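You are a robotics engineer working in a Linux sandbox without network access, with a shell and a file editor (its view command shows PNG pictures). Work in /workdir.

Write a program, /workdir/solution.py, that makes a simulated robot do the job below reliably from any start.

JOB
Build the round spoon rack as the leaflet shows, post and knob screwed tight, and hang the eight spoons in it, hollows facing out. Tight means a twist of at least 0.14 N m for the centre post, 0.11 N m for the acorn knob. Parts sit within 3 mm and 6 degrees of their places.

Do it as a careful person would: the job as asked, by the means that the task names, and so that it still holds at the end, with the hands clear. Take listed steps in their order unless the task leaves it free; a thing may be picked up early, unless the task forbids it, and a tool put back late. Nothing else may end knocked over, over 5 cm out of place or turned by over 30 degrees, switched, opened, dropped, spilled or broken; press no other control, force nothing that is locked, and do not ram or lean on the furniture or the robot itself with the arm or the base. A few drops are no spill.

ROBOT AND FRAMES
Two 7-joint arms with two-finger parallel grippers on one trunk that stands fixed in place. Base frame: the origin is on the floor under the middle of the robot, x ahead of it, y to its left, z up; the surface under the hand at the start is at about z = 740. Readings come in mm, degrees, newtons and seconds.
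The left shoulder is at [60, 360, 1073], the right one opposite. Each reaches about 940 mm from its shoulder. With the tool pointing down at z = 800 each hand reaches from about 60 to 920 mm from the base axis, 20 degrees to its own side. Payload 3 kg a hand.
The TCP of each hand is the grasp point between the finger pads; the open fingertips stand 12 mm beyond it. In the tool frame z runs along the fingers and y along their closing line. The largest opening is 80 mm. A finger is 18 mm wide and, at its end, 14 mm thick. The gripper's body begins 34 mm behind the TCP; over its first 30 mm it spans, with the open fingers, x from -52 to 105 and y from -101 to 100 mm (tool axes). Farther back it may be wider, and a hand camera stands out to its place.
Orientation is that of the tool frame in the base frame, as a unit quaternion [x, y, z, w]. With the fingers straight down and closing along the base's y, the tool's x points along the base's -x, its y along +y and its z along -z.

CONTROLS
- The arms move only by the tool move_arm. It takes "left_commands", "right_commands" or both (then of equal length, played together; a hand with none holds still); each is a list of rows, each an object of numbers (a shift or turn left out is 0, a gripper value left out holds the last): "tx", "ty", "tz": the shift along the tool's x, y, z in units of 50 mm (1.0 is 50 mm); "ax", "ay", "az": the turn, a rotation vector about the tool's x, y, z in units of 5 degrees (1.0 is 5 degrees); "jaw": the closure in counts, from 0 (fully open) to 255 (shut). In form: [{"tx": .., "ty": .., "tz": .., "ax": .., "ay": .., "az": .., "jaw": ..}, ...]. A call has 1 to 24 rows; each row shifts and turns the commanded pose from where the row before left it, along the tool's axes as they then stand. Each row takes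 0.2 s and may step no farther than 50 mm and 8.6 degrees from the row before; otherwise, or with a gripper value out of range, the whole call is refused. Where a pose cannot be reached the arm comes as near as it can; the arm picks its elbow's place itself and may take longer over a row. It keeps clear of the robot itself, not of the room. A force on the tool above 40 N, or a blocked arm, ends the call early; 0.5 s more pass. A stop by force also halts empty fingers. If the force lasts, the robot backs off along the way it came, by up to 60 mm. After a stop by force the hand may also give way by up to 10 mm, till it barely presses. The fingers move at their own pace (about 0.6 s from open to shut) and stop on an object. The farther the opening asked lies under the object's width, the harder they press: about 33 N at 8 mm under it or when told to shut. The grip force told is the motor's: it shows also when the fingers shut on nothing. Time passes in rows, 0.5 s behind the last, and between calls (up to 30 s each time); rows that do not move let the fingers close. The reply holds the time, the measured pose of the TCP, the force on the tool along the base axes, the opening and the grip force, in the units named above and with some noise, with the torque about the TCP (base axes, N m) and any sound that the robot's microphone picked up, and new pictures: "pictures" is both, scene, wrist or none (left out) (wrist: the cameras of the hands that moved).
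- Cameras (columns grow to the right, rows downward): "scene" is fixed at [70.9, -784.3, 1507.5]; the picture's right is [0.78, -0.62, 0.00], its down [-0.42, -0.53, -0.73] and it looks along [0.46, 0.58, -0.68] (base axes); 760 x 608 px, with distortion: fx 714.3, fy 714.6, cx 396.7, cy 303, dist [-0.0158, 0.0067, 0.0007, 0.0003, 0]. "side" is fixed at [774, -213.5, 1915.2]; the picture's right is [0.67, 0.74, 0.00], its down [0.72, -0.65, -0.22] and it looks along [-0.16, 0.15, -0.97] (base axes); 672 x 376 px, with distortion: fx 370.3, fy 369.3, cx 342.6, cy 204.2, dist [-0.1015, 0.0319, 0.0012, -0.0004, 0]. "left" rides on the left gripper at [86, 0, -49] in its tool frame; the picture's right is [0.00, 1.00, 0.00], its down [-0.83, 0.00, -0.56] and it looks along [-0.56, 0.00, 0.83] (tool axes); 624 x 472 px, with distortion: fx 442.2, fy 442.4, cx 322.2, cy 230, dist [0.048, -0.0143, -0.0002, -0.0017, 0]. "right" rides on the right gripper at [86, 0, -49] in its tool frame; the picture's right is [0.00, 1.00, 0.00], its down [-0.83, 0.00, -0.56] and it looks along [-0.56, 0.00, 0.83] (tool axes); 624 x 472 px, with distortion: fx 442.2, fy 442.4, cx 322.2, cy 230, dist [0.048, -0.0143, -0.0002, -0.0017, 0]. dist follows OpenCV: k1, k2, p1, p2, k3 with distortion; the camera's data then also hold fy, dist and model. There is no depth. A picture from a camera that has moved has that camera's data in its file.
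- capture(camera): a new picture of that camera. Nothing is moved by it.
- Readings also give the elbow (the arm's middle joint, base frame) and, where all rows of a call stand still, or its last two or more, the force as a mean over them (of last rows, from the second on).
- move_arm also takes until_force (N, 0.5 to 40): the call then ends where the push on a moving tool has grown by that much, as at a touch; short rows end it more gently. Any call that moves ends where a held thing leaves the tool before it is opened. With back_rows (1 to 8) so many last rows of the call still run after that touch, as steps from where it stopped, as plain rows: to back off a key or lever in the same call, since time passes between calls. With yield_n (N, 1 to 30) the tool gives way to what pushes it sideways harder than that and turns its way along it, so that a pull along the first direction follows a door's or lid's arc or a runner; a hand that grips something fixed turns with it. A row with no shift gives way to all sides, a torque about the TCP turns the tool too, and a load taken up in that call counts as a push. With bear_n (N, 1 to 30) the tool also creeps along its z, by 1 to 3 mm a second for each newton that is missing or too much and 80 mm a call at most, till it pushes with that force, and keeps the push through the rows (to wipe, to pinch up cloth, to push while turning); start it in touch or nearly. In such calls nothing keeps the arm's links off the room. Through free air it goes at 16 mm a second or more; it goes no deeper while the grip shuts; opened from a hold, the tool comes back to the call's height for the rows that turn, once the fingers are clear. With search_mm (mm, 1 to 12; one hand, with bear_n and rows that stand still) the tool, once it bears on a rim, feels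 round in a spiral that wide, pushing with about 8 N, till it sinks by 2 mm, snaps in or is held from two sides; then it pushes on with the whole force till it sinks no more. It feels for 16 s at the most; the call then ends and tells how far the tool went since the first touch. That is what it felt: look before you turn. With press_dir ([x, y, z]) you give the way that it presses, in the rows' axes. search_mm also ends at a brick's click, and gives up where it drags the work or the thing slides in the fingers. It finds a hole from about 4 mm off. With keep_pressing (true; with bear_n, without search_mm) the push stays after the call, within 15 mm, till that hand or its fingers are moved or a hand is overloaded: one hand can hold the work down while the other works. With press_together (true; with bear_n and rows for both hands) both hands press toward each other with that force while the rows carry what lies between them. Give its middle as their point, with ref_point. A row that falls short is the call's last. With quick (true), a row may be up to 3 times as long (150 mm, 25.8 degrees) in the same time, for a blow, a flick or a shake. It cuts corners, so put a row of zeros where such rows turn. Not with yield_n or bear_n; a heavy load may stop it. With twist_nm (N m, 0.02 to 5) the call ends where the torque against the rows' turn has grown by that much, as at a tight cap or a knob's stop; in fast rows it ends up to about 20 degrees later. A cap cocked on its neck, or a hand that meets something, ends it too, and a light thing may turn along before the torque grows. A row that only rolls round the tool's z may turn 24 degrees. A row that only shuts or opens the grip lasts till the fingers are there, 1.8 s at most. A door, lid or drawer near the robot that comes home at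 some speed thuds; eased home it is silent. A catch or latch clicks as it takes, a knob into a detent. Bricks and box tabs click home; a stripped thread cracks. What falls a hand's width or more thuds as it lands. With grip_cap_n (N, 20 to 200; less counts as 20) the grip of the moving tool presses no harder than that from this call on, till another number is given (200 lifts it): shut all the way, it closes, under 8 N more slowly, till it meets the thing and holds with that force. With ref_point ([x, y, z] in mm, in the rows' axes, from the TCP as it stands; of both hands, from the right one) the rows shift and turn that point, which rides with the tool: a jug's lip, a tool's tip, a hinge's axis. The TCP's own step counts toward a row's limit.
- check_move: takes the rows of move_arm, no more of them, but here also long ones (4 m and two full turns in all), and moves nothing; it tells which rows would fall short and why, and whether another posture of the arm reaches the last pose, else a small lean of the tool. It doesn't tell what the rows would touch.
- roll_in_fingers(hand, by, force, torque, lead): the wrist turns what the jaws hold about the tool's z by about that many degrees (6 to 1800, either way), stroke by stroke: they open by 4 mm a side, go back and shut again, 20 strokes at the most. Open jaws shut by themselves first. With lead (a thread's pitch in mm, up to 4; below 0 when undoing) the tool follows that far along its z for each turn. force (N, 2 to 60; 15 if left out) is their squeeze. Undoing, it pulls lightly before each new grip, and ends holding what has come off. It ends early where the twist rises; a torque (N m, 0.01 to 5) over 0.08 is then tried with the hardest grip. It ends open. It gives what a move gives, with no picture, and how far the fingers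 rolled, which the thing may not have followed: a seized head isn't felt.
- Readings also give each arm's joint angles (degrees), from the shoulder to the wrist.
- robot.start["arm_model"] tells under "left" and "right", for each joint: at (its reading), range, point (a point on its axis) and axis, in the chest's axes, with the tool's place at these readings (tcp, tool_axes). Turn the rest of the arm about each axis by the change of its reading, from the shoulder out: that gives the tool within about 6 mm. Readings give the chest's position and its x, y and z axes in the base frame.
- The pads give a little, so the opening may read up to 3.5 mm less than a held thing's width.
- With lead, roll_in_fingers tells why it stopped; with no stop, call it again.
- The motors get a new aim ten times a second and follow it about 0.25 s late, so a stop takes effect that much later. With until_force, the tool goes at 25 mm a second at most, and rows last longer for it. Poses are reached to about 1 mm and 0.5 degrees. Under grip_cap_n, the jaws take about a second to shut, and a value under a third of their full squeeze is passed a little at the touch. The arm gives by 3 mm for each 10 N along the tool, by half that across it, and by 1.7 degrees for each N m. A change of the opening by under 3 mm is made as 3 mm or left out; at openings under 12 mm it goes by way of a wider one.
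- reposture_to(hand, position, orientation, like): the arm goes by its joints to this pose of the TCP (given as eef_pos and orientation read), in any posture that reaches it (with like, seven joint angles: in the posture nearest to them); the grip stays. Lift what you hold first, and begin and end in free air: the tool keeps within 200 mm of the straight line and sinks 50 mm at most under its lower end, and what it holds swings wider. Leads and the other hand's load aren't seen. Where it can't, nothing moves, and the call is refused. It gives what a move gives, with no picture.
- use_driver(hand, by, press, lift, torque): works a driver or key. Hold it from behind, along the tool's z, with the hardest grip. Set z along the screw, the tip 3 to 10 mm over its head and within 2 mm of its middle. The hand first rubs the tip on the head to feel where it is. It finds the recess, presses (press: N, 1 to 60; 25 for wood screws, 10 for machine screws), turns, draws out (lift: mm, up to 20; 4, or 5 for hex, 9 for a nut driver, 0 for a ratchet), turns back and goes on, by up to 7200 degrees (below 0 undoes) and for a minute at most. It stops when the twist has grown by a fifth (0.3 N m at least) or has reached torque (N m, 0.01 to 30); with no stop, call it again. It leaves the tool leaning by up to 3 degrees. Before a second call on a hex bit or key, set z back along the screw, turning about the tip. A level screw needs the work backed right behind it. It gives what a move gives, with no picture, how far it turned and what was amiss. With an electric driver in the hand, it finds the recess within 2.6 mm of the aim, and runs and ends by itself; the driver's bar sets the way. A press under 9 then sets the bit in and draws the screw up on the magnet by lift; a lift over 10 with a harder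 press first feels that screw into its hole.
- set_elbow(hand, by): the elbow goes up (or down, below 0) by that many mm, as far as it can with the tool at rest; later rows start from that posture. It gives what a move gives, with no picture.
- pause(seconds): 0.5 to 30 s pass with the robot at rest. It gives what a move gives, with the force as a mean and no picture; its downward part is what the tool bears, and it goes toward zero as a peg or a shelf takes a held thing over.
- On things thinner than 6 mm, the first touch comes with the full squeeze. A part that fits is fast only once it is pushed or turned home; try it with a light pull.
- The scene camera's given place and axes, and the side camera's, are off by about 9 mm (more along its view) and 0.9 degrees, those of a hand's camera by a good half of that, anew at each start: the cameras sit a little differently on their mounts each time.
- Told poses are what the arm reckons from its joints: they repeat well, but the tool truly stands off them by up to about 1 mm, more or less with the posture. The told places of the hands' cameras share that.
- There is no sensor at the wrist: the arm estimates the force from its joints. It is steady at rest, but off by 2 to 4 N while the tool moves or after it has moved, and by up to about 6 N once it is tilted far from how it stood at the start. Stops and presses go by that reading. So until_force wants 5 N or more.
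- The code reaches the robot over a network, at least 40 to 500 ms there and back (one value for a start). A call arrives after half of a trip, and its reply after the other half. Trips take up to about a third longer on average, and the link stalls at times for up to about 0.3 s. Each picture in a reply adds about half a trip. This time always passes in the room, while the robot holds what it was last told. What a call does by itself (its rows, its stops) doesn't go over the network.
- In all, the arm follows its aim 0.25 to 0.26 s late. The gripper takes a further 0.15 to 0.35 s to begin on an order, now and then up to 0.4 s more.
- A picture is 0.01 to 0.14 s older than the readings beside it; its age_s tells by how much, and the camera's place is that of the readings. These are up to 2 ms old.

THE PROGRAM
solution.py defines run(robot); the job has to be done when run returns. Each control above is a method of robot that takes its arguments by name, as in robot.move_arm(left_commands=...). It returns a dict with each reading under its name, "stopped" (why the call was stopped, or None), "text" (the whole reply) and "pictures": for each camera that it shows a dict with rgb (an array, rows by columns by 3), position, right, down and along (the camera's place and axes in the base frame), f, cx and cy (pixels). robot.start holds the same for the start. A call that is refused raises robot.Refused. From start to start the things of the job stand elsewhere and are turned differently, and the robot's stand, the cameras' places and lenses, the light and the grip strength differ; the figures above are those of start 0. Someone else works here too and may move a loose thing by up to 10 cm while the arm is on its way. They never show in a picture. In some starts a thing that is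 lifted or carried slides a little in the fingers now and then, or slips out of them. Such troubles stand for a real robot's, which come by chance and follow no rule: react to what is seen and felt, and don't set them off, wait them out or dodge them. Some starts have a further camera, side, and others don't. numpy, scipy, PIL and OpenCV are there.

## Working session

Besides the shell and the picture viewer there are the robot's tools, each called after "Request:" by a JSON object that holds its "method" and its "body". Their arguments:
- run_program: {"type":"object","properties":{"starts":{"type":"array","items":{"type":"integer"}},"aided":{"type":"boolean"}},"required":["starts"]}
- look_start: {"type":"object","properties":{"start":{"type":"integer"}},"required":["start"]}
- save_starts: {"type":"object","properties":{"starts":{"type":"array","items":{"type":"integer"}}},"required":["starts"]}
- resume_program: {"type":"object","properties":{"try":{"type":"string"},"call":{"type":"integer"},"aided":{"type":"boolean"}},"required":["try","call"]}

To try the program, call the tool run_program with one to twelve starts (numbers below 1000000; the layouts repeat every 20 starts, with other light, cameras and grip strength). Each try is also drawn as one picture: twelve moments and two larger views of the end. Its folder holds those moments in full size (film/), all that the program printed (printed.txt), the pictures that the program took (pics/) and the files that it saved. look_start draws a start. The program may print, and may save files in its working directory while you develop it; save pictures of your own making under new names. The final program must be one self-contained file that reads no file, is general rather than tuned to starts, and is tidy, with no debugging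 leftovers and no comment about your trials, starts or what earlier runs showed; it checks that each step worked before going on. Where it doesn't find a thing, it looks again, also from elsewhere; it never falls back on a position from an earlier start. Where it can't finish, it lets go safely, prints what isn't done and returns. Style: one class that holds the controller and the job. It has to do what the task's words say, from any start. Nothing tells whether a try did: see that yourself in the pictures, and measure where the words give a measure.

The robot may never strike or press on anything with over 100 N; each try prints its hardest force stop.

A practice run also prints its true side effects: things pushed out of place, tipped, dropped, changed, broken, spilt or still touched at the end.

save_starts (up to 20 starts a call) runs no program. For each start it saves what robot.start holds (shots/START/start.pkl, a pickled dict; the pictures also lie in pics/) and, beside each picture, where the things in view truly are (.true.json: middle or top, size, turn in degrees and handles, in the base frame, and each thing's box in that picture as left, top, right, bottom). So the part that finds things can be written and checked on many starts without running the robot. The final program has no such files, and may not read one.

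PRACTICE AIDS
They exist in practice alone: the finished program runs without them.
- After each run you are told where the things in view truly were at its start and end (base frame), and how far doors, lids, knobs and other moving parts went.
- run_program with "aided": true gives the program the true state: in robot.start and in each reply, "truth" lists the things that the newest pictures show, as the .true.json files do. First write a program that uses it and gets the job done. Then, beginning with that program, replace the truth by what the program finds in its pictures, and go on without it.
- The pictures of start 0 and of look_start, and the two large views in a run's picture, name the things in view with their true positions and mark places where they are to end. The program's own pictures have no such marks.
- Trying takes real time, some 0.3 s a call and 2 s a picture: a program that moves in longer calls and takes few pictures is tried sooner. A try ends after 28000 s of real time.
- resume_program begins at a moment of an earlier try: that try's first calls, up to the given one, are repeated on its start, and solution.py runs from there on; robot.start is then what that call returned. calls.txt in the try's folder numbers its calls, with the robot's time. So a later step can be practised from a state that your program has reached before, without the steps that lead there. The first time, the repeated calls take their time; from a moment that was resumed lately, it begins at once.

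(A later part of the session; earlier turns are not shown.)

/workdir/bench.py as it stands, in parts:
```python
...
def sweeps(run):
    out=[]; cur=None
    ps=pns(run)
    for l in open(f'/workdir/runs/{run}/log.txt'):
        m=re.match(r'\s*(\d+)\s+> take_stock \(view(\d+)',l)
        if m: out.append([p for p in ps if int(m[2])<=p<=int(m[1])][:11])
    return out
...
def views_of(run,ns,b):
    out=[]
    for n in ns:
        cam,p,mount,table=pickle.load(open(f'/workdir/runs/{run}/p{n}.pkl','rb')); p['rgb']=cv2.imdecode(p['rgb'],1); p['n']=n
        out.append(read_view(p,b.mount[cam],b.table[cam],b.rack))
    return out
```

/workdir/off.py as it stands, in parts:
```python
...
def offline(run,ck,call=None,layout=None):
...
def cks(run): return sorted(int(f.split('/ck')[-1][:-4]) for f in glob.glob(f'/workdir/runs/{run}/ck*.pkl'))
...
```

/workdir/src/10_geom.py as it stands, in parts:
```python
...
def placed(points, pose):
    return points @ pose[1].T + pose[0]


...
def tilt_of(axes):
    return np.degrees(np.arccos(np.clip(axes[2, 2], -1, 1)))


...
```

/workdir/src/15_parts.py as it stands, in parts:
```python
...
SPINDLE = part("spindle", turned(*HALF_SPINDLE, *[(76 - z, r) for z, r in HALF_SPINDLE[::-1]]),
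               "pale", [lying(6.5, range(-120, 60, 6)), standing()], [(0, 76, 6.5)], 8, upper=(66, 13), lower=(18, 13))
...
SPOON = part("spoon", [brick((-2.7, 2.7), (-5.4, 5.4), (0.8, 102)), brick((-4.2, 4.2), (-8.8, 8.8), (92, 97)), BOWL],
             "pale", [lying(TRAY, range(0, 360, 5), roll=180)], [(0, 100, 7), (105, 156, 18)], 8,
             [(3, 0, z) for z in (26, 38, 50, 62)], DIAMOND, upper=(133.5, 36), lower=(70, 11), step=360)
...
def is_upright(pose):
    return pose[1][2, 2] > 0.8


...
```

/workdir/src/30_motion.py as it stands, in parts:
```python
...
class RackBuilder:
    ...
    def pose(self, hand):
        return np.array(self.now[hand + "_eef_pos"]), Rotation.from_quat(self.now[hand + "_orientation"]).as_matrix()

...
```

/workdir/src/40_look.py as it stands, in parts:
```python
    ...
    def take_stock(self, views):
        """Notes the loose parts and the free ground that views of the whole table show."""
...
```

```bash
cd /workdir && cat src/60_job.py
```

```text
    # ------------------------------------------------------------ fitting parts

    def come_over(self, ways, gates):
        """Carries the held part to a gate (an offset) of the best of the ways (cost, target, heading) in.

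        Gives the number of that way.
        """
        options = []
        for cost, target, heading in ways:
            place, axes = self.tool_for(RIGHT, target, heading)
            options += [(cost + rank / 2, [(place + target[1] @ gate, axes), (place + gate[2] / 2 * Z, axes), (place, axes)])
                        for rank, gate in enumerate(gates)]
        return self.reach(RIGHT, options) // len(gates)

    def insert(self, target, heading, depth, force, offset):
        """Sets the held part into its place, which it enters depth mm higher; gives the way that is left."""
        point, (_, axes) = self.held[RIGHT].pose[0], self.tool_for(RIGHT, target, heading)
        aim = self.home_in(RIGHT, point, target[0] + axes @ offset + depth * Z, axes, (11, 7, 3)) - depth * Z
        gap = self.lower(RIGHT, aim, 8)
        if force > 8 and gap < depth - 2.5:
            gap = self.lower(RIGHT, aim, force)
        return gap

    def fit_in(self, seat, heading, depth, force):
        """Tries the held part at its seat on the rack, measuring both anew each time, till it enters.

        Gives the way that is left.
        """
        for offset in TRIALS:
            place, axes = self.tool_for(RIGHT, chained(self.rack, seat), heading)
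            self.move(RIGHT, place + (depth + 18) * Z, axes, step=15, rest=1)
            self.see_load(RIGHT, self.check_rack())
            gap = self.insert(chained(self.rack, seat), heading, depth, force, offset)
            if gap < depth - 4:
                return gap
            self.shift(RIGHT, 10 * Z, step=10)
        raise Trouble(f"the {self.held[RIGHT].shape.name} does not go into its place")

    def hemmed_in(self, shape):
        """The parts of a kind that are so near the foot that the wheel would keep the hands from them."""
        return [pose for pose in self.loose[shape.name] for foot in self.loose["foot"]
                if length((placed(shape.lower[0] * Z, pose) - foot[0])[:2]) < HAND_ROOM]

    def make_room(self):
        """Stands post and knob up, and gets them and the spoons out from under the place of the wheel."""
        self.upend(KNOB)
        self.upend(POST)
        self.empty_hands()
        for shape in (POST, KNOB, SPOON, SPOON, SPOON):
            if self.stale or not self.loose["foot"]:
                self.search(FOOT, RIGHT, anywhere=True)
            self.bring_near(shape, self.hemmed_in(shape))

    def mount_wheel(self):
        """Sets the large wheel on the stud of the foot."""
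        self.make_room()
        self.park(LEFT)
        self.search(FOOT, RIGHT)
        seat = self.loose["foot"][0][0] + WHEEL_HEIGHT * Z
        headings = range(-60, 61, 20)
        heading = headings[self.reach(RIGHT, [
            (abs(heading) / 30, [(seat + height * Z, facing(heading)) for height in (90, 26)]) for heading in headings])]
        match = fit(FOOT, self.loose["foot"][0], [self.look(RIGHT)], [4, 4, 0.3, 0.7, 0.7, 0], (seat, np.eye(3)))
        if not convincing(FOOT, match):
            raise Trouble("the foot is not where it was")
        target = np.r_[placed(WHEEL_HEIGHT * Z, match.pose)[:2], seat[2]], np.eye(3)
        self.fetch(WHEEL)
        self.come_over([(0, target, heading)], [(STUD_LENGTH + 35) * Z])
        for offset in TRIALS[1:]:
            self.see_load(RIGHT, self.look(RIGHT))
            gap = self.insert(target, heading, STUD_LENGTH, 8, offset)
            if abs(gap) < 3:
                self.rack = target[0], turn(Z, heading_of(chained(self.pose(RIGHT), self.held[RIGHT].pose)[1][:, 0]))
                self.built = [(shape, SEATS[shape.name][0]) for shape in (FOOT, WHEEL)]
                self.loose["foot"] = []
                self.let_go(RIGHT, 70, spare=20)
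                return
            self.shift(RIGHT, (STUD_LENGTH + 20 - gap) * Z, step=10)
            if gap < 0:
                break
        raise Trouble("the wheel does not go onto the stud")

    def mount_spindle(self):
        """Presses a spindle into the next free hole of the wheel."""
        self.fetch(SPINDLE)
        seat = self.open_seats(SPINDLE)[0]
        inward = heading_of(-self.rack[1] @ seat[0])
        ways = [(abs(skew) / 20, chained(self.rack, seat), inward + skew) for skew in range(-180, 180, 15)]
        gap = self.fit_in(seat, ways[self.come_over(ways, [85 * Z])][2], TENON, 20)
        if gap < -9:
            raise Trouble("the spindle did not meet the wheel")
        self.built.append((SPINDLE, seat))
        self.let_go(RIGHT, 50, spare=11)

    def spindle_leans(self):
        """How far the top of each mounted spindle stands off its place, in the rack's frame."""
        view, leans = self.find_rack(), []
        for seat in self.mounted(SPINDLE):
            pose = chained(self.rack, seat)
            pivot = placed(TENON / 2 * Z, pose), np.eye(3)
            match = max((fit(SPINDLE, nudged(pose, np.r_[0, 0, 0, tilt], pivot), [view], [0.1, 0.1, 0.5, 3, 3, 0], pivot)
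                         for tilt in np.r_[[0 * Z], ring(3.5, 6)]), key=lambda match: match.outline)
            log("spindle", match.outline, (match.pose[1] - pose[1])[:, 2] * 71)
            if not convincing(SPINDLE, match):
                self.built = [part for part in self.built if part[1] is not seat]
                self.stale = True
                raise Trouble("a spindle is missing from the wheel")
            leans.append((seat, (SPINDLE.height - TENON / 2) * match.pose[1][:, 2] @ self.rack[1] * [1, 1, 0]))
        return leans

    def straighten(self, seat, lean):
        """Draws a spindle upright by shutting the jaws on it over its hole, and presses it home."""
        along, width = SPINDLE.upper
        across = heading_of(self.rack[1] @ lean)
        headings = [(abs(skew) / 10, facing(across + side + skew)) for side in (-90, 90) for skew in (0, 15, -15, 30, -30)]
        self.jaws(RIGHT, width + 13)
        grip = seat[0] + (along + 2) * Z
        axes = headings[self.reach(RIGHT, [(cost, [(placed(grip + height * Z, self.rack), axes) for height in (60, 0)])
                                           for cost, axes in headings])][1]
        self.check_rack()
        aim = self.home_in(RIGHT, np.zeros(3), placed(grip, self.rack), axes, (22, 12, 4, 0))
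        self.close_on(RIGHT, SPINDLE, chained(self.rack, seat), along, width)
        self.lower(RIGHT, aim, 16)
        self.let_go(RIGHT, 50, spare=11)

    def mount_crown(self):
        """Sets the spindles upright and presses the crown onto their tenons."""
        self.empty_hands()
        for _ in range(4):
            leaning = [(seat, lean) for seat, lean in self.spindle_leans() if length(lean) > 1.1]
            if not leaning:
                break
            for seat, lean in leaning:
                self.straighten(seat, lean)
        self.fetch(CROWN)
        seat = SEATS["crown"][0]
        ways = [(abs(heading) / 30, chained(self.rack, seat), heading) for heading in range(-60, 61, 15)]
        gap = self.fit_in(seat, ways[self.come_over(ways, [65 * Z])][2], POST.height - 42, 22)
        if abs(gap) > 2.2:
            self.shift(RIGHT, (65 - gap) * Z, step=10)
            raise Trouble("the crown does not go down over the spindles")
        self.built.append((CROWN, seat))
        self.let_go(RIGHT, 50, spare=20)

    # ------------------------------------------------------------ screwing

    def wind_back(self, poses, rise):
        """Takes the right hand over the one of the poses from which it can best turn clockwise; gives its number."""
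        return self.reach(RIGHT, [
            (0, [(place + rise * Z, axes)] + [(place, turn(Z, -swing) @ axes) for swing in np.linspace(0, FIRST_STROKE, 7)])
            for place, axes in poses])

    def start_thread(self, shape):
        """Sets the post or the knob on its stud and turns it till the thread draws it down."""
        self.upend(shape)
        self.fetch(shape)
        seat, (pitch, _), headings = SEATS[shape.name][0], THREADS[shape.name], range(-180, 180, 15)
        heading = headings[self.wind_back([self.tool_for(RIGHT, chained(self.rack, seat), h) for h in headings], 45)]
        for offset in TRIALS[1:6]:
            self.check_rack()
            target = chained(self.rack, seat)
            point, (_, axes) = self.held[RIGHT].pose[0], self.tool_for(RIGHT, target, heading)
            aim = self.home_in(RIGHT, point, target[0] + THREAD * Z + axes @ offset, axes, (14, 9, 5))
            self.lower(RIGHT, aim - 3 * Z, 6)
            self.shift(RIGHT, -3 * Z, rest=2)
            top = self.pose(RIGHT)[0][2]
            self.roll(RIGHT, FIRST_STROKE, 12, pitch)
            drawn = top - self.pose(RIGHT)[0][2]
            log("top", top - aim[2], drawn)
            self.shift(RIGHT, 3 * Z)
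            if drawn > 0.5 * pitch * FIRST_STROKE / 360 and abs(top - aim[2]) < 5:
                self.built.append((shape, seat))
                self.driven[shape.name] = FIRST_STROKE
                self.let_go(RIGHT, 45)
                return
            self.roll(RIGHT, -FIRST_STROKE - 10, 12, pitch)
            self.shift(RIGHT, 35 * Z, step=10)
        raise Trouble(f"the thread of the {shape.name} does not catch")

    def grip_screw(self, shape, afresh=False):
        """Shuts the right hand on the mounted post or knob."""
        (along, width), (pitch, run) = shape.upper, THREADS[shape.name]
        grip = SEATS[shape.name][0][0] + (along + pitch / 360 * max(0, run - self.driven[shape.name])) * Z
        if afresh:
            self.park(LEFT)
            self.jaws(RIGHT, width + 14)
            self.wind_back([(placed(grip, self.rack), facing(heading)) for heading in range(-180, 180, 15)], 50)
            self.check_rack()
        self.move(RIGHT, placed(grip, self.rack), step=15, rest=1)
        if not width - 5 < self.jaws(RIGHT, 0) < width + 1.5:
            self.jaws(RIGHT, width + 14)
            raise Trouble(f"the right hand missed the {shape.name}")

    def twist(self):
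        """Turns the right hand a little way clockwise and tells whether the rack turned with it."""
        before = self.spun
        self.roll(RIGHT, TWIST, 4)
        self.see_rack(self.look(RIGHT), np.linspace(0, TWIST, 4))
        log("twist", self.spun - before, self.spun)
        return self.spun - before > TWIST / 2

    def press(self, force):
        """Presses down on what the right hand holds, or takes the push off it."""
        self.move(RIGHT, np.r_[self.aim[RIGHT][0][:2], self.pose(RIGHT)[0][2] - force / STIFFNESS], rest=1)

    def tighten(self, shape):
        """Runs the post or the knob down and twists it hard, with a push that keeps the foot from slipping.

        The thread is at its stop when the rack, not pushed, turns with the hand.
        """
        name, width, (pitch, run) = shape.name, shape.upper[1], THREADS[shape.name]
        self.grip_screw(shape, afresh=True)
        while (stroke := min(240, run - self.driven[name])) > 1:
            self.press(5)
            self.roll(RIGHT, stroke, 16, pitch)
            self.driven[name] += stroke
            self.press(0)
            self.jaws(RIGHT, width + 12)
            self.roll(RIGHT, -stroke, 23.5)
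            self.see_rack(self.look(RIGHT), (0, 5, 10, 15))
            self.grip_screw(shape)
        at_stop = False
        for _ in range(4):
            self.press(11)
            for _ in range(3):
                self.twist()
            self.press(0)
            was_at_stop, at_stop = at_stop, self.twist()
            if was_at_stop and at_stop:
                self.tight.append(name)
                break
        self.jaws(RIGHT, width + 14)
        self.shift(RIGHT, 60 * Z, step=15)
        self.find_rack()
        if name not in self.tight:
            raise Trouble(f"the {name} is not tight yet")

    def turn_rack(self, degrees):
        """Turns the rack clockwise by its knob, taking most of its weight."""
        goal = self.spun + degrees
        self.grip_screw(KNOB, afresh=True)
        self.shift(RIGHT, 2 * Z)
        for _ in range(int(FIRST_STROKE / TWIST)):
            if self.spun > goal - TWIST / 2:
                break
            self.twist()
        self.shift(RIGHT, -2 * Z)
        self.jaws(RIGHT, KNOB.upper[1] + 14)
        self.shift(RIGHT, 60 * Z, step=15)

    # ------------------------------------------------------------ moving the rack

    def rack_handle(self):
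        """The screwed part by which the rack can be lifted, if there is one."""
        shape = KNOB if self.mounted(CROWN) else POST
        return shape if shape.name in self.tight else None

    def carry_rack(self, spots):
        """Lifts the rack over what lies on the table and stands it on the best of the spots (cost, place)."""
        shape = self.rack_handle()
        grip = placed(SEATS[shape.name][0][0] + shape.upper[0] * Z, self.rack)
        ways = [(cost, (spot - grip) * [1, 1, 0], facing(heading)) for cost, spot in spots for heading in range(-90, 91, 30)]
        self.park(LEFT)
        self.jaws(RIGHT, shape.upper[1] + 14)
        offset = ways[self.reach(RIGHT, [(cost, [(grip + way, axes) for way in (50 * Z, 0, offset + 50 * Z, offset)])
                                         for cost, offset, axes in ways])][1]
        self.check_rack()
        self.grip_screw(shape)
        start = self.aim[RIGHT][0]
        self.shift(RIGHT, 52 * Z, step=6)
        self.shift(RIGHT, offset, step=8, rest=1, until_force=10)
        self.shift(RIGHT, -54 * Z, step=5, rest=1, until_force=18)
        self.rack = self.rack[0] + (self.aim[RIGHT][0] - start) * [1, 1, 0], self.rack[1]
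        self.jaws(RIGHT, shape.upper[1] + 14)
        self.shift(RIGHT, 60 * Z, step=15)
        self.find_rack()

    def set_rack_aside(self, point):
        """Stands the rack on bare table, far enough from a point near it for a hand to get down there."""
        if not self.rack_handle() or length((point - self.rack[0])[:2]) > HAND_ROOM + 40:
            return
        places = GROUND[::8, ::8][self.room[::8, ::8] > FOOT.radius + 6]
        for solid in self.solids(but=("rack",)):
            spare = FOOT.radius + 10 if solid.centre[2] < TABLE + 25 else WHEEL.radius + 60
            places = places[distance_to(solid, places + (solid.centre[2] - TABLE) * Z) > spare]
        far, away = (length((places - other)[:, :2]) for other in (self.rack[0], point))
        cost = far / 60 + np.maximum(0, HAND_ROOM + 60 - away) / 15
        spots = [(cost[number], places[number]) for number in np.argsort(cost)[:40:3] if away[number] > HAND_ROOM - 30]
        if spots:
            self.home = self.home or self.rack
            self.carry_rack(spots)

    def put_rack_back(self):
        if self.home and length(self.rack[0] - self.home[0]) > 15:
            self.empty_hands()
            self.carry_rack([(0, self.home[0])])
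            if length(self.rack[0] - self.home[0]) > 15:
                raise Trouble("the rack is not back in its place")
        self.home = None

    # ------------------------------------------------------------ the spoons

    def near_slots(self, turns):
        """For each clockwise turn of the rack, the free slots that the right hand could then serve."""
        headings = np.arange(-210, -14, 15)
        options = [(0, [(place + turn(Z, heading) @ gate, axes), (place, axes)]) for heading in headings
                   for place, axes in [(self.rack[0] + 82 * toward(heading) + 54 * Z, facing(heading + 180))] for gate in GATES]
        served = {headings[number // len(GATES)] for cost, number, _ in self.rate(RIGHT, options, but=(LEFT,)) if cost < 14}
        return [[seat for seat in self.open_seats(SPOON)
                 if sum(abs(wrapped(heading_of(self.rack[1] @ seat[0]) - angle - heading)) <= 15 for heading in served) > 1]
                for angle in turns]

    def hang_spoon(self):
        """Hangs a spoon in a free slot with its hollow outward, and looks whether it hangs there."""
        turns = np.arange(0, FIRST_STROKE, TWIST)
        slots = self.near_slots(turns)
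        if not slots[0] and not any(self.held.values()):
            counts = np.array([len(seats) for seats in slots])
            return self.turn_rack(turns[np.convolve(counts, [1, 3, 1], "same").argmax()])
        self.fetch(SPOON)
        seats = slots[0] or self.open_seats(SPOON)
        seat = seats[self.come_over([(0, chained(self.rack, seat), 0) for seat in seats], GATES)]
        gap = self.fit_in(seat, 0, HANDLE, 8)
        if abs(gap) > 6:
            self.shift(RIGHT, (HANDLE + 20 - gap) * Z, step=15)
            raise Trouble("the spoon does not go down into its slot")
        self.let_go(RIGHT, 55, spare=11)
        pose = chained(self.rack, seat)
        match = fit(SPOON, pose, [self.look(RIGHT)], [1, 1, 3, 3, 3, 3], (placed(HANDLE * Z, pose), pose[1]))
        log("hung", match.outline, relative(pose, match.pose))
        if match.outline < 0.35:
            self.stale = True
            raise Trouble("the spoon does not hang in its slot")
        self.built.append((SPOON, seat))

    # ------------------------------------------------------------ the job

    def steps_left(self):
        """The steps (name, action) of the leaflet that are not done yet, in their order."""
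        steps = [
            (self.calibrated, "survey the table", self.survey),
            (self.mounted(WHEEL), "set the large wheel on the foot", self.mount_wheel),
            (self.mounted(POST), "start the centre post", lambda: self.start_thread(POST)),
            ("post" in self.tight, "tighten the centre post", lambda: self.tighten(POST)),
            (not self.home, "put the rack back", self.put_rack_back),
            (not self.open_seats(SPINDLE), "set the spindles", self.mount_spindle),
            (self.mounted(CROWN), "press the crown on", self.mount_crown),
            (self.mounted(KNOB), "start the knob", lambda: self.start_thread(KNOB)),
            ("knob" in self.tight, "tighten the knob", lambda: self.tighten(KNOB)),
            (not self.open_seats(SPOON), "hang the spoons", self.hang_spoon),
            (abs(wrapped(self.spun)) < 20, "turn the rack back", lambda: self.turn_rack(-self.spun % 360))]
        return [(name, action) for done, name, action in steps if not done]

    def back_off(self):
        """Lets go of the rack and lifts each hand that is down among the things."""
        for hand in (RIGHT, LEFT):
            if not self.held[hand] and self.now[hand + "_grip_force"] > 5:
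                self.jaws(hand, self.width(hand) + 12)
            if self.clearance(hand, self.posture(hand)[None], self.carried(hand), but=(RIGHT,))[0] < 20:
                self.shift(hand, 70 * Z, step=15)

    def attempt(self, action):
        """Does one step and tells whether it worked."""
        for step in (action, self.back_off):
            try:
                step()
                return step is action
            except (Trouble, self.robot.Refused) as trouble:
                print(f"Trouble: {trouble}.")
        return False

    def do_job(self):
        """Works through the leaflet, trying a failed step anew, and ends with both hands empty and clear."""
        failures = 0
        for _ in range(120):
            if not self.steps_left() or failures == 10:
                break
            parts = len(self.built)
            failures += not self.attempt(self.steps_left()[0][1])
            failures *= len(self.built) <= parts
        for hand in HANDS:
            if self.held[hand]:
                self.attempt(lambda: self.set_down(hand))
        for hand in HANDS:
            self.attempt(lambda: self.park(hand))
        left = [name for name, _ in self.steps_left()]
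        print("Not done: " + "; ".join(left) + "." if left else "The rack is built and its eight spoons hang in it.")
```

```bash
cd /workdir && sed -n 290,348p src/20_vision.py; echo ------; cat src/x_dev.py src/x3.py src/x7.py; echo -----; cat bench.py; echo ----; cat t2.py; cat dry.py; cat lg.sh; cat mk.sh; cat ed.py
```

```text
    return 1 - np.median(red[::2]) / np.median(red[1::2])


def match_lying(shape, pose, view, slack):
    """Fits a spoon or spindle in each of the ways in which it may rest, or else freely, as one that lies across things."""
    def judged(guess, play, rank):
        match = fit(shape, guess, [view], play, gate=5)
        match.worth = worth(match) - 0.2 * (close and shape is SPOON and guess[1][2, 0] > 0) - rank / 25
        return match

    along, matches = 0.64 * shape.height, []
    point = placed(along * Z, pose)
    close = pixels_per_mm(view, point) > 1.5
    for rank, (height, axes) in enumerate(BEDS[shape.name]):
        axes = turn(Z, bearing(pose)) @ axes
        level = height + along * axes[2, 2]
        place = np.r_[point[:2], level] if close else on_level(view, project(view, point), level)[0]
        matches.append(judged((place - along * axes[:, 2], axes), [6, 6, slack, slack / 4, slack / 4, 5], rank * (1 if close else 3)))
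    best = max(matches, key=lambda match: match.worth)
    if 0.3 < best.outline < (0.8 if close else 0.75):
        matches += [judged(guess, [6, 6, 8, 5, 5, 5], 4) for guess in (best.pose, pose)]
    return max(matches, key=lambda match: match.worth)


def match_on_table(shape, pose, view, slack=0.0):
    """Fits a part that rests on the table near a pose; slack is how far the camera may be off."""
    if shape.name in BEDS and not is_upright(pose):
        return match_lying(shape, pose, view, slack)
    if shape.mark is NAIL:
        pose = nail_pattern(shape, view, pose[0][2], pose[0], 25) or pose
        matches = [fit(shape, (pose[0], pose[1] @ turn(Z, half)), [view], [3, 3, slack, 0, 0, 3]) for half in (0, 22.5)]
        return max(matches, key=lambda match: match.marks + 3 * hole_darkness(shape, match.pose, view))
    return fit(shape, pose, [view], [6, 6, slack, 0, 0, 10 * (shape is BLOCK or not is_upright(pose))], gate=6)


def match_nearby(shape, pose, view):
    """The best fit of a part that may lie some mm off the pose."""
    matches = []
    for shift in np.r_[[0 * Z], ring(8, 6)]:
        matches.append(match_on_table(shape, (pose[0] + shift, pose[1]), view))
        if shape.mark is NAIL or worth(matches[-1]) > 0.75 + len(shape.marks) / 10:
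            break
    return max(matches, key=worth)


def match_in_views(shape, pose, views, slack):
    """Fits a part in the view that has it nearest to its middle, or in the next if that goes badly."""
    def off_middle(view):
        return np.abs(2 * project(view, axis) / view.colour.shape[1::-1] - 1).max() + 2 * screened(view, axis).mean()

    axis, matches = placed(np.linspace(0 * Z, shape.height * Z, 5), pose), []
    for view in sorted(views, key=off_middle)[:2]:
        matches.append(match_on_table(shape, pose, view, slack))
        if matches[-1].outline > 0.85 or matches[-1].marks > 20:
            break
    return max(matches, key=worth)


def recognise(shape, poses, views, slack=0.0):
------


# ================================================================ dev harness
import pickle, functools, os, time as _time, traceback as _tb
np.set_printoptions(precision=1, suppress=True, linewidth=250)
_LOG = open('log.txt', 'w', buffering=1)
_S = Record(wall={}, t0=_time.time(), calls=0, depth=0, pics=0, b=None, drop=0, seen=None, plan=None)
def _fmt(v):
    if isinstance(v, Record):
        if hasattr(v, 'pieces'): return v.name
        if hasattr(v, 'picture'): return 'view%s' % v.picture.get('n', '')
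        return '{' + ' '.join(f'{k}={_fmt(x)}' for k, x in vars(v).items()) + '}'
    if isinstance(v, np.ndarray):
        if v.shape == (3, 3):
            return f'<x{heading_of(v[:,0]):.1f} z{np.round(v[:,2]*57.3,1).tolist()}>'
        return str(np.round(v, 2 if v.size == 6 else 1).tolist()) if v.size < 10 else f'arr{v.shape}'
    if isinstance(v, (list, tuple)): return '(' + ','.join(_fmt(x) for x in v[:8]) + ('..' if len(v) > 8 else '') + ')'
    if isinstance(v, (float, np.floating)): return f'{v:.2f}'
    if callable(v): return v.__name__
    return str(v)
def log(*a): _LOG.write(f'{_S.calls:4d} ' + ' ' * _S.depth + ' '.join(_fmt(x) for x in a) + '\n')
class _Robot:
    def __init__(s, r): s.r = r; s.start = r.start; s.Refused = r.Refused
    def __getattr__(s, n):
        def call(**k):
            t0 = _time.time()
            if _S.drop and (o := _inject(s, n, k)): return o
            try: out = getattr(s.r, n)(**k)
            except s.Refused as e: log('REFUSED', n, str(e)[:150]); raise
            _S.calls += 1; _S.wall[n] = _S.wall.get(n, 0) + _time.time() - t0
            if n == 'capture':
                _S.pics += 1; p = out['pictures'][k['camera']]; p['n'] = _S.calls
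                pickle.dump((k['camera'], {**p, 'rgb': cv2.imencode('.jpg', p['rgb'], [1, 97, cv2.IMWRITE_JPEG_SAMPLING_FACTOR, cv2.IMWRITE_JPEG_SAMPLING_FACTOR_444])[1]}, _S.b.mount[k['camera']] if k['camera'] in HANDS else 0, _S.b.table.get(k['camera'])), open(f'p{_S.calls}.pkl', 'wb'))
                if 'truth' in out: pickle.dump(out['truth'], open(f'truth{_S.calls}.pkl', 'wb'))
                return out
            h = k.get('hand') or ('left' if 'left_commands' in k else 'right')
            snd = [l for l in out['text'].split('\n') if 'sound' in l or 'hear' in l]
            o = {a: b for a, b in k.items() if a not in ('hand', 'position', 'orientation', 'like') and 'commands' not in a}
            _LOG.write(f"{_S.calls:4d} " + ' ' * _S.depth + f". {n[:4]} {h[0]} {out[h+'_eef_pos']} F{out[h+'_contact_force']} Tz{out[h+'_wrist_torque'][2]} w{out[h+'_width']} q{np.round(out[h+'_joint angles']).astype(int).tolist()} t{out['time']} {o or ''} {'STOP '+out['stopped'][:110] if out['stopped'] else ''} {snd or ''}\n")
            return out
        return call
def _wrap(f, name, method=True):
    @functools.wraps(f)
    def g(*a, **k):
        args = a[1:] if method else a
        if method and name in CHECKPOINTS:
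            st = {n: v for n, v in vars(a[0]).items() if n not in ('robot', 'now', 'arm')}
            st['built'] = [(s.name, p) for s, p in st['built']]
            st['held'] = {h: v and {**vars(v), 'shape': v.shape.name} for h, v in st['held'].items()}
            pickle.dump(st, open(f'ck{_S.calls}.pkl', 'wb'))
            log('wall', round(_time.time() - _S.t0), 'cpu', round(_time.process_time()), {a: round(b) for a, b in _S.wall.items()})
        if method: log('>', name, *args, *[f'{n}={_fmt(v)}' for n, v in k.items()])
        _S.depth += 1
        try: out = f(*a, **k)
        except Trouble as e: _S.depth -= 1; log('!', name, type(e).__name__, e); raise
        _S.depth -= 1
        if out is not None: log('<', name, *([] if method else args[:1]), '=', out)
        return out
    return g
CHECKPOINTS = ('attempt',)
_QUIET = 'obstruction rack_handle mounted open_seats near_slots steps_left roll see_rack twist spot loose_parts hemmed_in empty_hands grips tool_for takes table_edge free_spots pose posture width force send move keep_aim check_hold shift jaws solids carried clearance rate route travel picture look read_views reach park aim_camera sweep __init__'.split()
for _n, _f in list(vars(RackBuilder).items()):
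    if callable(_f) and _n not in _QUIET: setattr(RackBuilder, _n, _wrap(_f, _n))
for _n in ('calibrate',): globals()[_n] = _wrap(globals()[_n], _n, False)
def builder(robot, resume=None):
    b = _S.b = RackBuilder(_Robot(robot))
    if resume:
        st = pickle.load(open(f'/workdir/runs/{resume[0]}/ck{resume[1]}.pkl', 'rb')); K = {s.name: s for s in KINDS}
        st['built'] = [(K[n], p) for n, p in st['built']]
        st['held'] = {h: v and Record(**{**v, 'shape': K[v['shape']]}) for h, v in st['held'].items()}
        vars(b).update(st); _S.calls = resume[1]
    return b
def steps(b, n):
    for _ in range(n):
        if b.steps_left(): b.attempt(b.steps_left()[0][1])
    b.attempt(lambda: None)

def _inject(s, n, k):
    b = _S.b; h = k.get('hand') or ('left' if 'left_commands' in k else 'right'); held = b.held[h]
    if not held or n not in ('reposture_to', 'move_arm'): return
    if held is not _S.seen and not (b.held[LEFT] and b.held[RIGHT]):
        _S.seen = held; p = _S.drop * (0.4 if held.shape.mark is NAIL else 0.6 if held.shape is not SPINDLE else 1)
        _S.plan = _S.rng.choice(['lift', 'travel', 'travel', 'travel', 'travel']) if _S.rng.random() < p else None; _S.n = 0
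    _S.n += 1
    if not (_S.plan == 'travel' and n == 'reposture_to' or _S.plan == 'lift' and _S.n == 2 and h + '_commands' in k and not b.held[OTHER[h]]): return
    plan, _S.plan, keep, _S.drop = _S.plan, None, _S.drop, 0
    way = Z
    if plan == 'travel':
        f = _S.rng.uniform(0.05, 0.75); q = b.posture(h) + np.outer([f, f + 0.05], np.array(k['like']) - b.posture(h))
        ps, ax = tool_poses(b.arm[h], q); way = unit(ps[1] - ps[0])
        try: b.now = s.reposture_to(hand=h, position=ps[0].tolist(), orientation=Rotation.from_matrix(ax[0]).as_quat().tolist(), like=q[0].tolist())
        except s.Refused: pass
    rows = rows_of([np.r_[way @ b.pose(h)[1] * 14, 0 * Z]] * 3); rows[0]['jaw'] = 255 * (1 - (held.width + 14) / 80)
    s.move_arm(**{h + '_commands': rows}); out = s.move_arm(**{h + '_commands': [{'jaw': 255}]})
    log('DROP', held.shape.name, h, plan, out[h + '_eef_pos']); _S.drop = keep
    return {**out, 'stopped': 'the held thing left the tool'}
def run(robot):
    builder(robot).do_job()
def run(robot):
    _S.drop = 0.3; _S.rng = np.random.default_rng(int(abs(robot.start['right_eef_pos'][0]) * 10 + robot.start['pictures']['right']['rgb'].sum() % 1000))
    builder(robot).do_job()
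-----
exec(open('tools.py').read()); exec(open('off.py').read()); exec(open('hov.py').read()); exec(open('lay.py').read())
RUNS=sorted(os.path.basename(d) for d in glob.glob('runs/03[568]_*'))
def truth(run):
    i=int(run.split('start')[1])%20; T=layout(i)
    return built_state(i).loose['spoon'],[np.r_[t['centre'][:2],746] for t in T if 'spindle' in t['name']]
def stock(run):
    b=offline(run,cks(run)[1]); vs=survey_views(run,b); b.take_stock(vs); return b,vs
def sweeps(run):
    out=[]; cur=None
    ps=pns(run)
    for l in open(f'/workdir/runs/{run}/log.txt'):
        m=re.match(r'\s*(\d+)\s+> take_stock \(view(\d+)',l)
        if m: out.append([p for p in ps if int(m[2])<=p<=int(m[1])][:11])
    return out
def state(run,call): return offline(run,max(c for c in cks(run) if c<=call),call)
def mosaic(run,ns,c=(520,-50),r=(330,700),S=0.7,z=750):
    b=offline(run,cks(run)[-1]); vs=[]; rack=offline(run,max(k for k in cks(run) if k<=ns[0])).rack
    for n in ns:
        cam,p,mount,table=pickle.load(open(f'/workdir/runs/{run}/p{n}.pkl','rb')); p['rgb']=cv2.imdecode(p['rgb'],1)
        v=read_view(p,b.mount[cam],b.table[cam],rack); v.shades={k:np.float32(p['rgb'][:v.colour.shape[0],:,i]) for i,k in enumerate('rgb')}; vs.append(v)
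    m=level_maps(vs,level_grid(c,z,r,1/S))
    im=np.dstack([m[k] for k in 'rgb'])[::-1,::-1]; return np.uint8(255*(im/255)**.7)
def views_of(run,ns,b):
    out=[]
    for n in ns:
        cam,p,mount,table=pickle.load(open(f'/workdir/runs/{run}/p{n}.pkl','rb')); p['rgb']=cv2.imdecode(p['rgb'],1); p['n']=n
        out.append(read_view(p,b.mount[cam],b.table[cam],b.rack))
    return out
----
exec(open('bench.py').read())
ims=[]
for run in ('047_start43','047_start45','047_start46','047_start49','047_start58','047_start53','047_start44'):
    ns=sweeps(run)[-1]; b=offline(run,min([c for c in cks(run) if c>=ns[-1]])); b.held={h:None for h in HANDS}; vs=views_of(run,ns,b); t0=time.time(); b.take_stock(vs)
    print(run,round(time.time()-t0,1),b.table_edge(),{k:len(v) for k,v in b.loose.items() if v})
    for k in ('spindle','spoon','post','knob'):
        for p in b.loose[k]:
            if (k=='spindle' and p[0][2]!=746) or (k=='spoon' and p[0][2]<756) or k in ('post',):
                print('  ',k,placed(K[k].height/2*Z,p).round(),round(tilt_of(p[1])),[float(round(b.obstruction(p,h,s),2)) for h,s in holds_of(K[k],p)])
    ims.append(np.uint8(np.minimum(b.room*8+(b.room>0)*80,255))[::-1,::-1])
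grid(ims,2)
exec(open('bench.py').read())
class Got(Exception): pass
def dry(b):
    def travel(hand,goal,pose):
        if b.route(hand,goal) is None: return False
        raise Got(hand,goal,pose)
    b.travel=travel; b.park=lambda h:None
    def jaws(h,w): b.now[h+'_width']=w
    b.jaws=jaws
    for h in HANDS: setq(b,h,[-20,-42,-13,144,-9,77,-28])
    return b
if __name__=='__main__':
  for run,ck,name in (('038_start56',cks('038_start56')[-2],'spindle'),('038_start53',47,'knob')):
    b=dry(offline(run,ck)); t0=time.time()
    try: b.bring_near(K[name],b.loose[name])
    except Got as g: print(run,g.args[0],g.args[2][0],g.args[2][1][:,2],time.time()-t0)
    except Trouble as e: print(run,e,time.time()-t0)
  run='038_start58'; b=offline(run,138); keep=dict(b.loose); b.take_stock(survey_views(run,b)); b.loose=keep
  q=b.posture(LEFT); dry(b); setq(b,LEFT,q); t0=time.time()
  try: b.set_down(LEFT)
  except Got as g: print(run,g.args[0],g.args[2][0],time.time()-t0)
#!/bin/sh
# lg.sh RUN FROM TO [regex]
sed -E "s/ t[0-9.]+ / /; s/\{'until_force': ([0-9.]+)\}/uf\1/; s/, /,/g; s/ +/ /g; s/\. move //" /workdir/runs/$1*/log.txt | awk -v a=$2 -v b=$3 '$1>=a && $1<=b' | grep -E "${4:-.}" | cut -c1-${W:-130}
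#!/bin/sh
cd /workdir/src; cat [0-9]*.py "$@" > ../solution.py; cd ..; python3 -m py_compile solution.py
def sub(f,a,b):
    f='/workdir/src/'+[g for g in __import__('os').listdir('/workdir/src') if g.startswith(f)][0]
    s=open(f).read(); assert s.count(a)==1,(f,s.count(a),a); open(f,'w').write(s.replace(a,b))
def between(f,a,b,new):
    f='/workdir/src/'+[g for g in __import__('os').listdir('/workdir/src') if g.startswith(f)][0]
    s=open(f).read(); assert s.count(a)==1,(f,s.count(a),a); i=s.index(a); j=s.index(b,i+1) if b else len(s); open(f,'w').write(s[:i]+new+s[j:])
```

```bash
cd /workdir && cat off.py hov.py lay.py | head -120; ls runs | sed 's/_start.*//' | uniq -c | tail -20; df -h /workdir | tail -1
```

```text
# offline builder: exec after tools.py
import re,ast
for f in sorted(glob.glob('/workdir/src/[3-9]*.py')): _src=globals().get('_src','')+open(f).read()
def log(*a): pass
exec(_src); del _src
K={s.name:s for s in KINDS}
def offline(run,ck,call=None,layout=None):
    layout=int(run.split('start')[1])%20 if layout is None else layout
    start=pickle.load(open(f'/workdir/shots/{layout}/start.pkl','rb'))
    b=RackBuilder(Record(start=start,Refused=RuntimeError)); b.now=dict(start)
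    st=pickle.load(open(f'/workdir/runs/{run}/ck{ck}.pkl','rb'))
    st['built']=[(K[n],p) for n,p in st['built']]
    st['held']={h: v and Record(**{**v,'shape':K[v['shape']]}) for h,v in st['held'].items()}
    vars(b).update(st)
    for l in open(f'/workdir/runs/{run}/log.txt'):
        m=re.match(r'\s*(\d+)\s+\. \w+ ([lr]) (\[.*?\]) F.* w([\d.]+) q(\[.*?\])',l)
        if m and int(m[1])<=(call or ck): setq(b,{'l':LEFT,'r':RIGHT}[m[2]],ast.literal_eval(m[5]),float(m[4]))
    return b
def setq(b,h,q,w=None):
    p,a=tool_poses(b.arm[h],np.array([q],float)); b.now[h+'_joint angles']=list(q); b.now[h+'_eef_pos']=p[0]; b.now[h+'_orientation']=Rotation.from_matrix(a[0]).as_quat(); b.aim[h]=(p[0],a[0])
    if w is not None: b.now[h+'_width']=w
def seen(run,n):
    cam,p,mount,table=pickle.load(open(f'/workdir/runs/{run}/p{n}.pkl','rb')); p['rgb']=cv2.imdecode(p['rgb'],1)
    return read_view(p,mount,table)
def cks(run): return sorted(int(f.split('/ck')[-1][:-4]) for f in glob.glob(f'/workdir/runs/{run}/ck*.pkl'))
def pns(run): return sorted(int(f.split('/p')[-1][:-4]) for f in glob.glob(f'/workdir/runs/{run}/p[0-9]*.pkl'))
def top(run,b,c,r=260,S=1.0,ns=None):
    vs=[]
    for n in ns or pns(run)[:8]:
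        cam,p,mount,table=pickle.load(open(f'/workdir/runs/{run}/p{n}.pkl','rb')); p['rgb']=cv2.imdecode(p['rgb'],1)
        v=read_view(p,b.mount[cam],b.table[cam]); v.shades={k:np.float32(p['rgb'][:v.colour.shape[0],:,i]) for i,k in enumerate('rgb')}; vs.append(v)
    m=level_maps(vs,level_grid(c,750,r,1/S))
    im=np.dstack([m[k] for k in 'rgb'])[::-1,::-1]; return np.uint8(255*(im/255)**.7)
def hovers(runs):
    out=[]
    for run in runs:
        L=open(f'/workdir/runs/{run}/log.txt').read().split('\n'); P=pns(run)
        for i,g in enumerate(L):
            if '> grasp' not in g: continue
            name=g.split()[4]; ng=int(g.split()[0])
            j=next((k for k in range(i+1,len(L)) if re.search(r'> home_in|! grasp|> search',L[k])),None)
            if j is None or 'OutOfReach' in L[j]: continue
            m=re.search(r'\((\[.*?\]),<x(\S+) z(\[.*?\])>',g); p=np.array(eval(m[1])); z=unit(np.array(eval(m[3])))
            x=toward(float(m[2]))+[0,0,-.1]
            if name=='spoon': x=Z*(1 if p[2]<764 else -1)
            x=unit(np.cross(np.cross(z,x),z)); pose=(p,np.array([x,np.cross(z,x),z]).T)
            ns=[k for k in P if ng<k<=int(L[j].split()[0])]
            if ns: out.append((run,ns[0],name,pose))
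    return out
def survey_views(run,b):
    vs=[]
    for n in pns(run)[:8]:
        cam,p,mount,table=pickle.load(open(f'/workdir/runs/{run}/p{n}.pkl','rb')); p['rgb']=cv2.imdecode(p['rgb'],1); vs.append(read_view(p,b.mount[cam],b.table[cam]))
    return vs
def layout(i):
    T={}
    for f in glob.glob(f'/workdir/shots/{i}/pics/*.true.json'):
        for t in json.load(open(f))['things']: T[(t['name'],tuple(t['centre']))]=t
    return list(T.values())
def built_state(i):
    """a builder with the finished cage in layout i and all eight spoons on their trays"""
    b=offline('034_start0',816,layout=i); T=layout(i)
    for k in b.loose: b.loose[k]=[]
    foot=[t for t in T if 'foot' in t['name']][0]; b.rack=(np.r_[foot['centre'][:2],865.],np.eye(3)); b.leaflet=[]
    sp=[t for t in T if t['name'].endswith(' spoon')]
    for yaw in {t['yaw'] for t in sp}:
      for far in (0,1):
        x0=min(t['centre'][0] for t in sp)
        g=[t for t in sp if t['yaw']==yaw and (t['centre'][0]>x0+110)==far]
        if not g: continue
        first=np.array(max(g,key=lambda t:t['centre'][1])['centre']); ax=turn(Z,yaw+90)@SPOON.rests[0][0][1]
        for k in range(4): b.loose['spoon'].append((np.r_[(first+58*k*toward(yaw)-78*ax[:,2])[:2],TABLE+TRAY],ax))
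    for h in HANDS: setq(b,h,[-20,-42,-13,144,-9,77,-28],22)
    return b
      1 028
      1 029
      1 030
      1 031
      1 032
      1 033
      1 034
      6 035
     12 036
      1 037
     12 038
      1 039
      1 040
      1 041
      1 042
      1 043
     12 044
      1 045
      1 046
     12 047
/dev/vda        252G  6.6G   75G   9% /
```

```bash
cd /workdir && cat > t.py <<'EOF'
exec(open('bench.py').read())
_m=match_in_views
def match_in_views(shape,pose,views,slack):
    m=_m(shape,pose,views,slack)
    if shape in (SPINDLE,) and m.outline>0.3 and not (is_upright(pose) and abs(pose[0][2]-746)<.1): print('     ',shape.name,is_upright(pose),placed(38*Z,pose).round(),'->',placed(38*Z,m.pose).round(),round(tilt_of(m.pose[1])),round(m.outline,2))
    if shape is SPOON and run=='047_start49': print('     ',shape.name,placed(78*Z,pose).round(),'->',placed(78*Z,m.pose).round(),round(tilt_of(m.pose[1])),round(m.outline,2),m.marks)
    return m
for run in ('047_start43','047_start45','047_start46','047_start49','047_start58'):
    ns=sweeps(run)[-1]; b=offline(run,min([c for c in cks(run) if c>=ns[-1]])); print(run,ns,{h:v and v.shape.name for h,v in b.held.items()},[s.name for s,_ in b.built][-3:],len(b.built)); b.held={h:None for h in HANDS}; vs=views_of(run,ns,b); t0=time.time(); b.take_stock(vs)
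    print(run,round(time.time()-t0,1),{k:len(v) for k,v in b.loose.items() if v})
EOF
python3 t.py
```

```text
047_start43 [869, 871, 873, 875, 877, 881, 883, 885, 887, 889, 891] {'left': None, 'right': None} ['spindle', 'spindle', 'spindle'] 10
      spindle False [ 488. -344.  746.] -> [ 489. -342.  746.] 90 0.4
      spindle False [ 460. -364.  746.] -> [ 461. -365.  746.] 90 0.33
      spindle False [ 492. -326.  746.] -> [ 492. -325.  746.] 90 0.37
      spindle True [ 544. -242.  778.] -> [ 542. -239.  778.] 0 0.9
      spindle True [624. 160. 778.] -> [625. 163. 778.] 0 0.47
      spindle True [448. 134. 778.] -> [445. 134. 778.] 0 0.44
      spindle True [632. 228. 778.] -> [629. 221. 778.] 0 0.44
      spindle True [436. 202. 778.] -> [435. 203. 778.] 0 0.44
      spindle True [636. 286. 778.] -> [635. 288. 778.] 0 0.49
      spindle True [ 478. -376.  778.] -> [ 479. -370.  778.] 0 0.4
      spindle True [516. 214. 778.] -> [513. 220. 778.] 0 0.3
047_start43 24.0 {'crown': 1, 'block': 1, 'spoon': 8, 'knob': 1, 'spindle': 1}
047_start45 [716, 718, 720, 722, 724, 728, 730, 732, 734, 736, 738] {'left': None, 'right': None} ['spindle', 'spindle', 'spindle'] 10
      spindle True [390. 240. 778.] -> [391. 238. 778.] 0 0.39
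      spindle True [576. 252. 778.] -> [581. 251. 778.] 0 0.41
      spindle True [390. 172. 778.] -> [387. 174. 778.] 0 0.41
      spindle True [574. 182. 778.] -> [573. 181. 778.] 0 0.31
      spindle True [432. 170. 778.] -> [434. 163. 778.] 0 0.32
      spindle True [472. 170. 778.] -> [475. 172. 778.] 0 0.36
      spindle True [556.  48. 778.] -> [555.  47. 778.] 0 0.97
      spindle True [388. 114. 778.] -> [391. 112. 778.] 0 0.38
      spindle True [656. 250. 778.] -> [656. 253. 778.] 0 0.41
      spindle True [470. 112. 778.] -> [470. 111. 778.] 0 0.46
047_start45 22.6 {'crown': 1, 'block': 1, 'spoon': 8, 'knob': 1, 'spindle': 1}
047_start46 [412, 414, 416, 418, 420, 424, 426, 428, 430, 432, 434] {'left': None, 'right': None} ['spindle', 'spindle', 'spindle'] 7
      spindle False [ 428. -142.  746.] -> [ 428. -143.  746.] 90 0.94
      spindle False [ 444. -132.  746.] -> [ 441. -133.  746.] 90 0.44
      spindle False [ 446. -198.  746.] -> [ 445. -199.  746.] 90 0.86
      spindle False [ 412. -154.  746.] -> [ 414. -153.  746.] 90 0.46
      spindle True [394. 226. 778.] -> [392. 219. 778.] 0 0.33
      spindle True [392. 158. 778.] -> [390. 160. 778.] 0 0.33
      spindle True [578. 218. 778.] -> [582. 214. 778.] 0 0.33
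      spindle True [584. 272. 778.] -> [590. 272. 778.] 0 0.34
      spindle True [568. 146. 778.] -> [567. 141. 778.] 0 0.44
      spindle True [394. 284. 778.] -> [397. 287. 778.] 0 0.36
      spindle True [ 448. -132.  778.] -> [ 447. -130.  778.] 0 0.57
      spindle True [ 432. -142.  778.] -> [ 433. -142.  778.] 0 0.46
047_start46 22.9 {'crown': 1, 'block': 1, 'spoon': 8, 'knob': 1, 'spindle': 4}
047_start49 [1378, 1380, 1382, 1384, 1386, 1390, 1392, 1394, 1396, 1398, 1400] {'left': None, 'right': None} ['spoon', 'spoon', 'spoon'] 18
      spoon [412. 224. 758.] -> [413. 224. 758.] 90 0.94 4
      spoon [ 487. -100.  758.] -> [ 486. -101.  746.] 87 0.96 4
      spoon [518.  14. 758.] -> [520.  15. 746.] 87 0.94 2
      spoon [619. 180. 758.] -> [618. 180. 758.] 90 0.94 4
      spoon [371. 228. 758.] -> [377. 228. 758.] 90 0.34 1
      spoon [577. 186. 758.] -> [582. 184. 758.] 90 0.42 1
      spoon [614. 182. 758.] -> [613. 181. 758.] 90 0.21 0
      spoon [ 489. -100.  758.] -> [ 486. -102.  758.] 90 0.23 0
      spoon [525. -82. 758.] -> [522. -83. 758.] 90 0.27 0
      spoon [410. 226. 758.] -> [413. 226. 758.] 90 0.26 0
047_start49 9.7 {'block': 1, 'spoon': 3}
047_start58 [776, 778, 780, 782, 784, 788, 790, 792, 794, 797, 799] {'left': None, 'right': None} ['spindle', 'spindle', 'spindle'] 8
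      spindle False [522.   8. 746.] -> [523.   5. 746.] 90 0.89
      spindle False [386. 206. 746.] -> [387. 208. 746.] 90 0.79
      spindle False [518. -10. 746.] -> [517. -11. 746.] 90 0.42
      spindle False [526.  26. 746.] -> [528.  22. 746.] 90 0.45
      spindle False [388. 188. 746.] -> [393. 191. 746.] 90 0.44
      spindle False [382. 224. 746.] -> [383. 224. 746.] 90 0.46
      spindle False [ 474. -178.  746.] -> [ 477. -178.  746.] 90 0.42
      spindle True [360. 258. 778.] -> [364. 263. 778.] 0 0.31
      spindle True [384. 466. 778.] -> [388. 460. 778.] 0 0.31
      spindle True [386. 194. 778.] -> [386. 195. 778.] 0 0.54
      spindle True [618. 488. 778.] -> [618. 494. 778.] 0 0.38
      spindle True [814. 402. 778.] -> [816. 402. 778.] 0 0.32
      spindle True [392. 212. 778.] -> [391. 206. 778.] 0 0.36
      spindle True [392. 176. 778.] -> [391. 181. 778.] 0 0.43
047_start58 24.2 {'crown': 1, 'block': 1, 'spoon': 8, 'knob': 1, 'spindle': 3}
```

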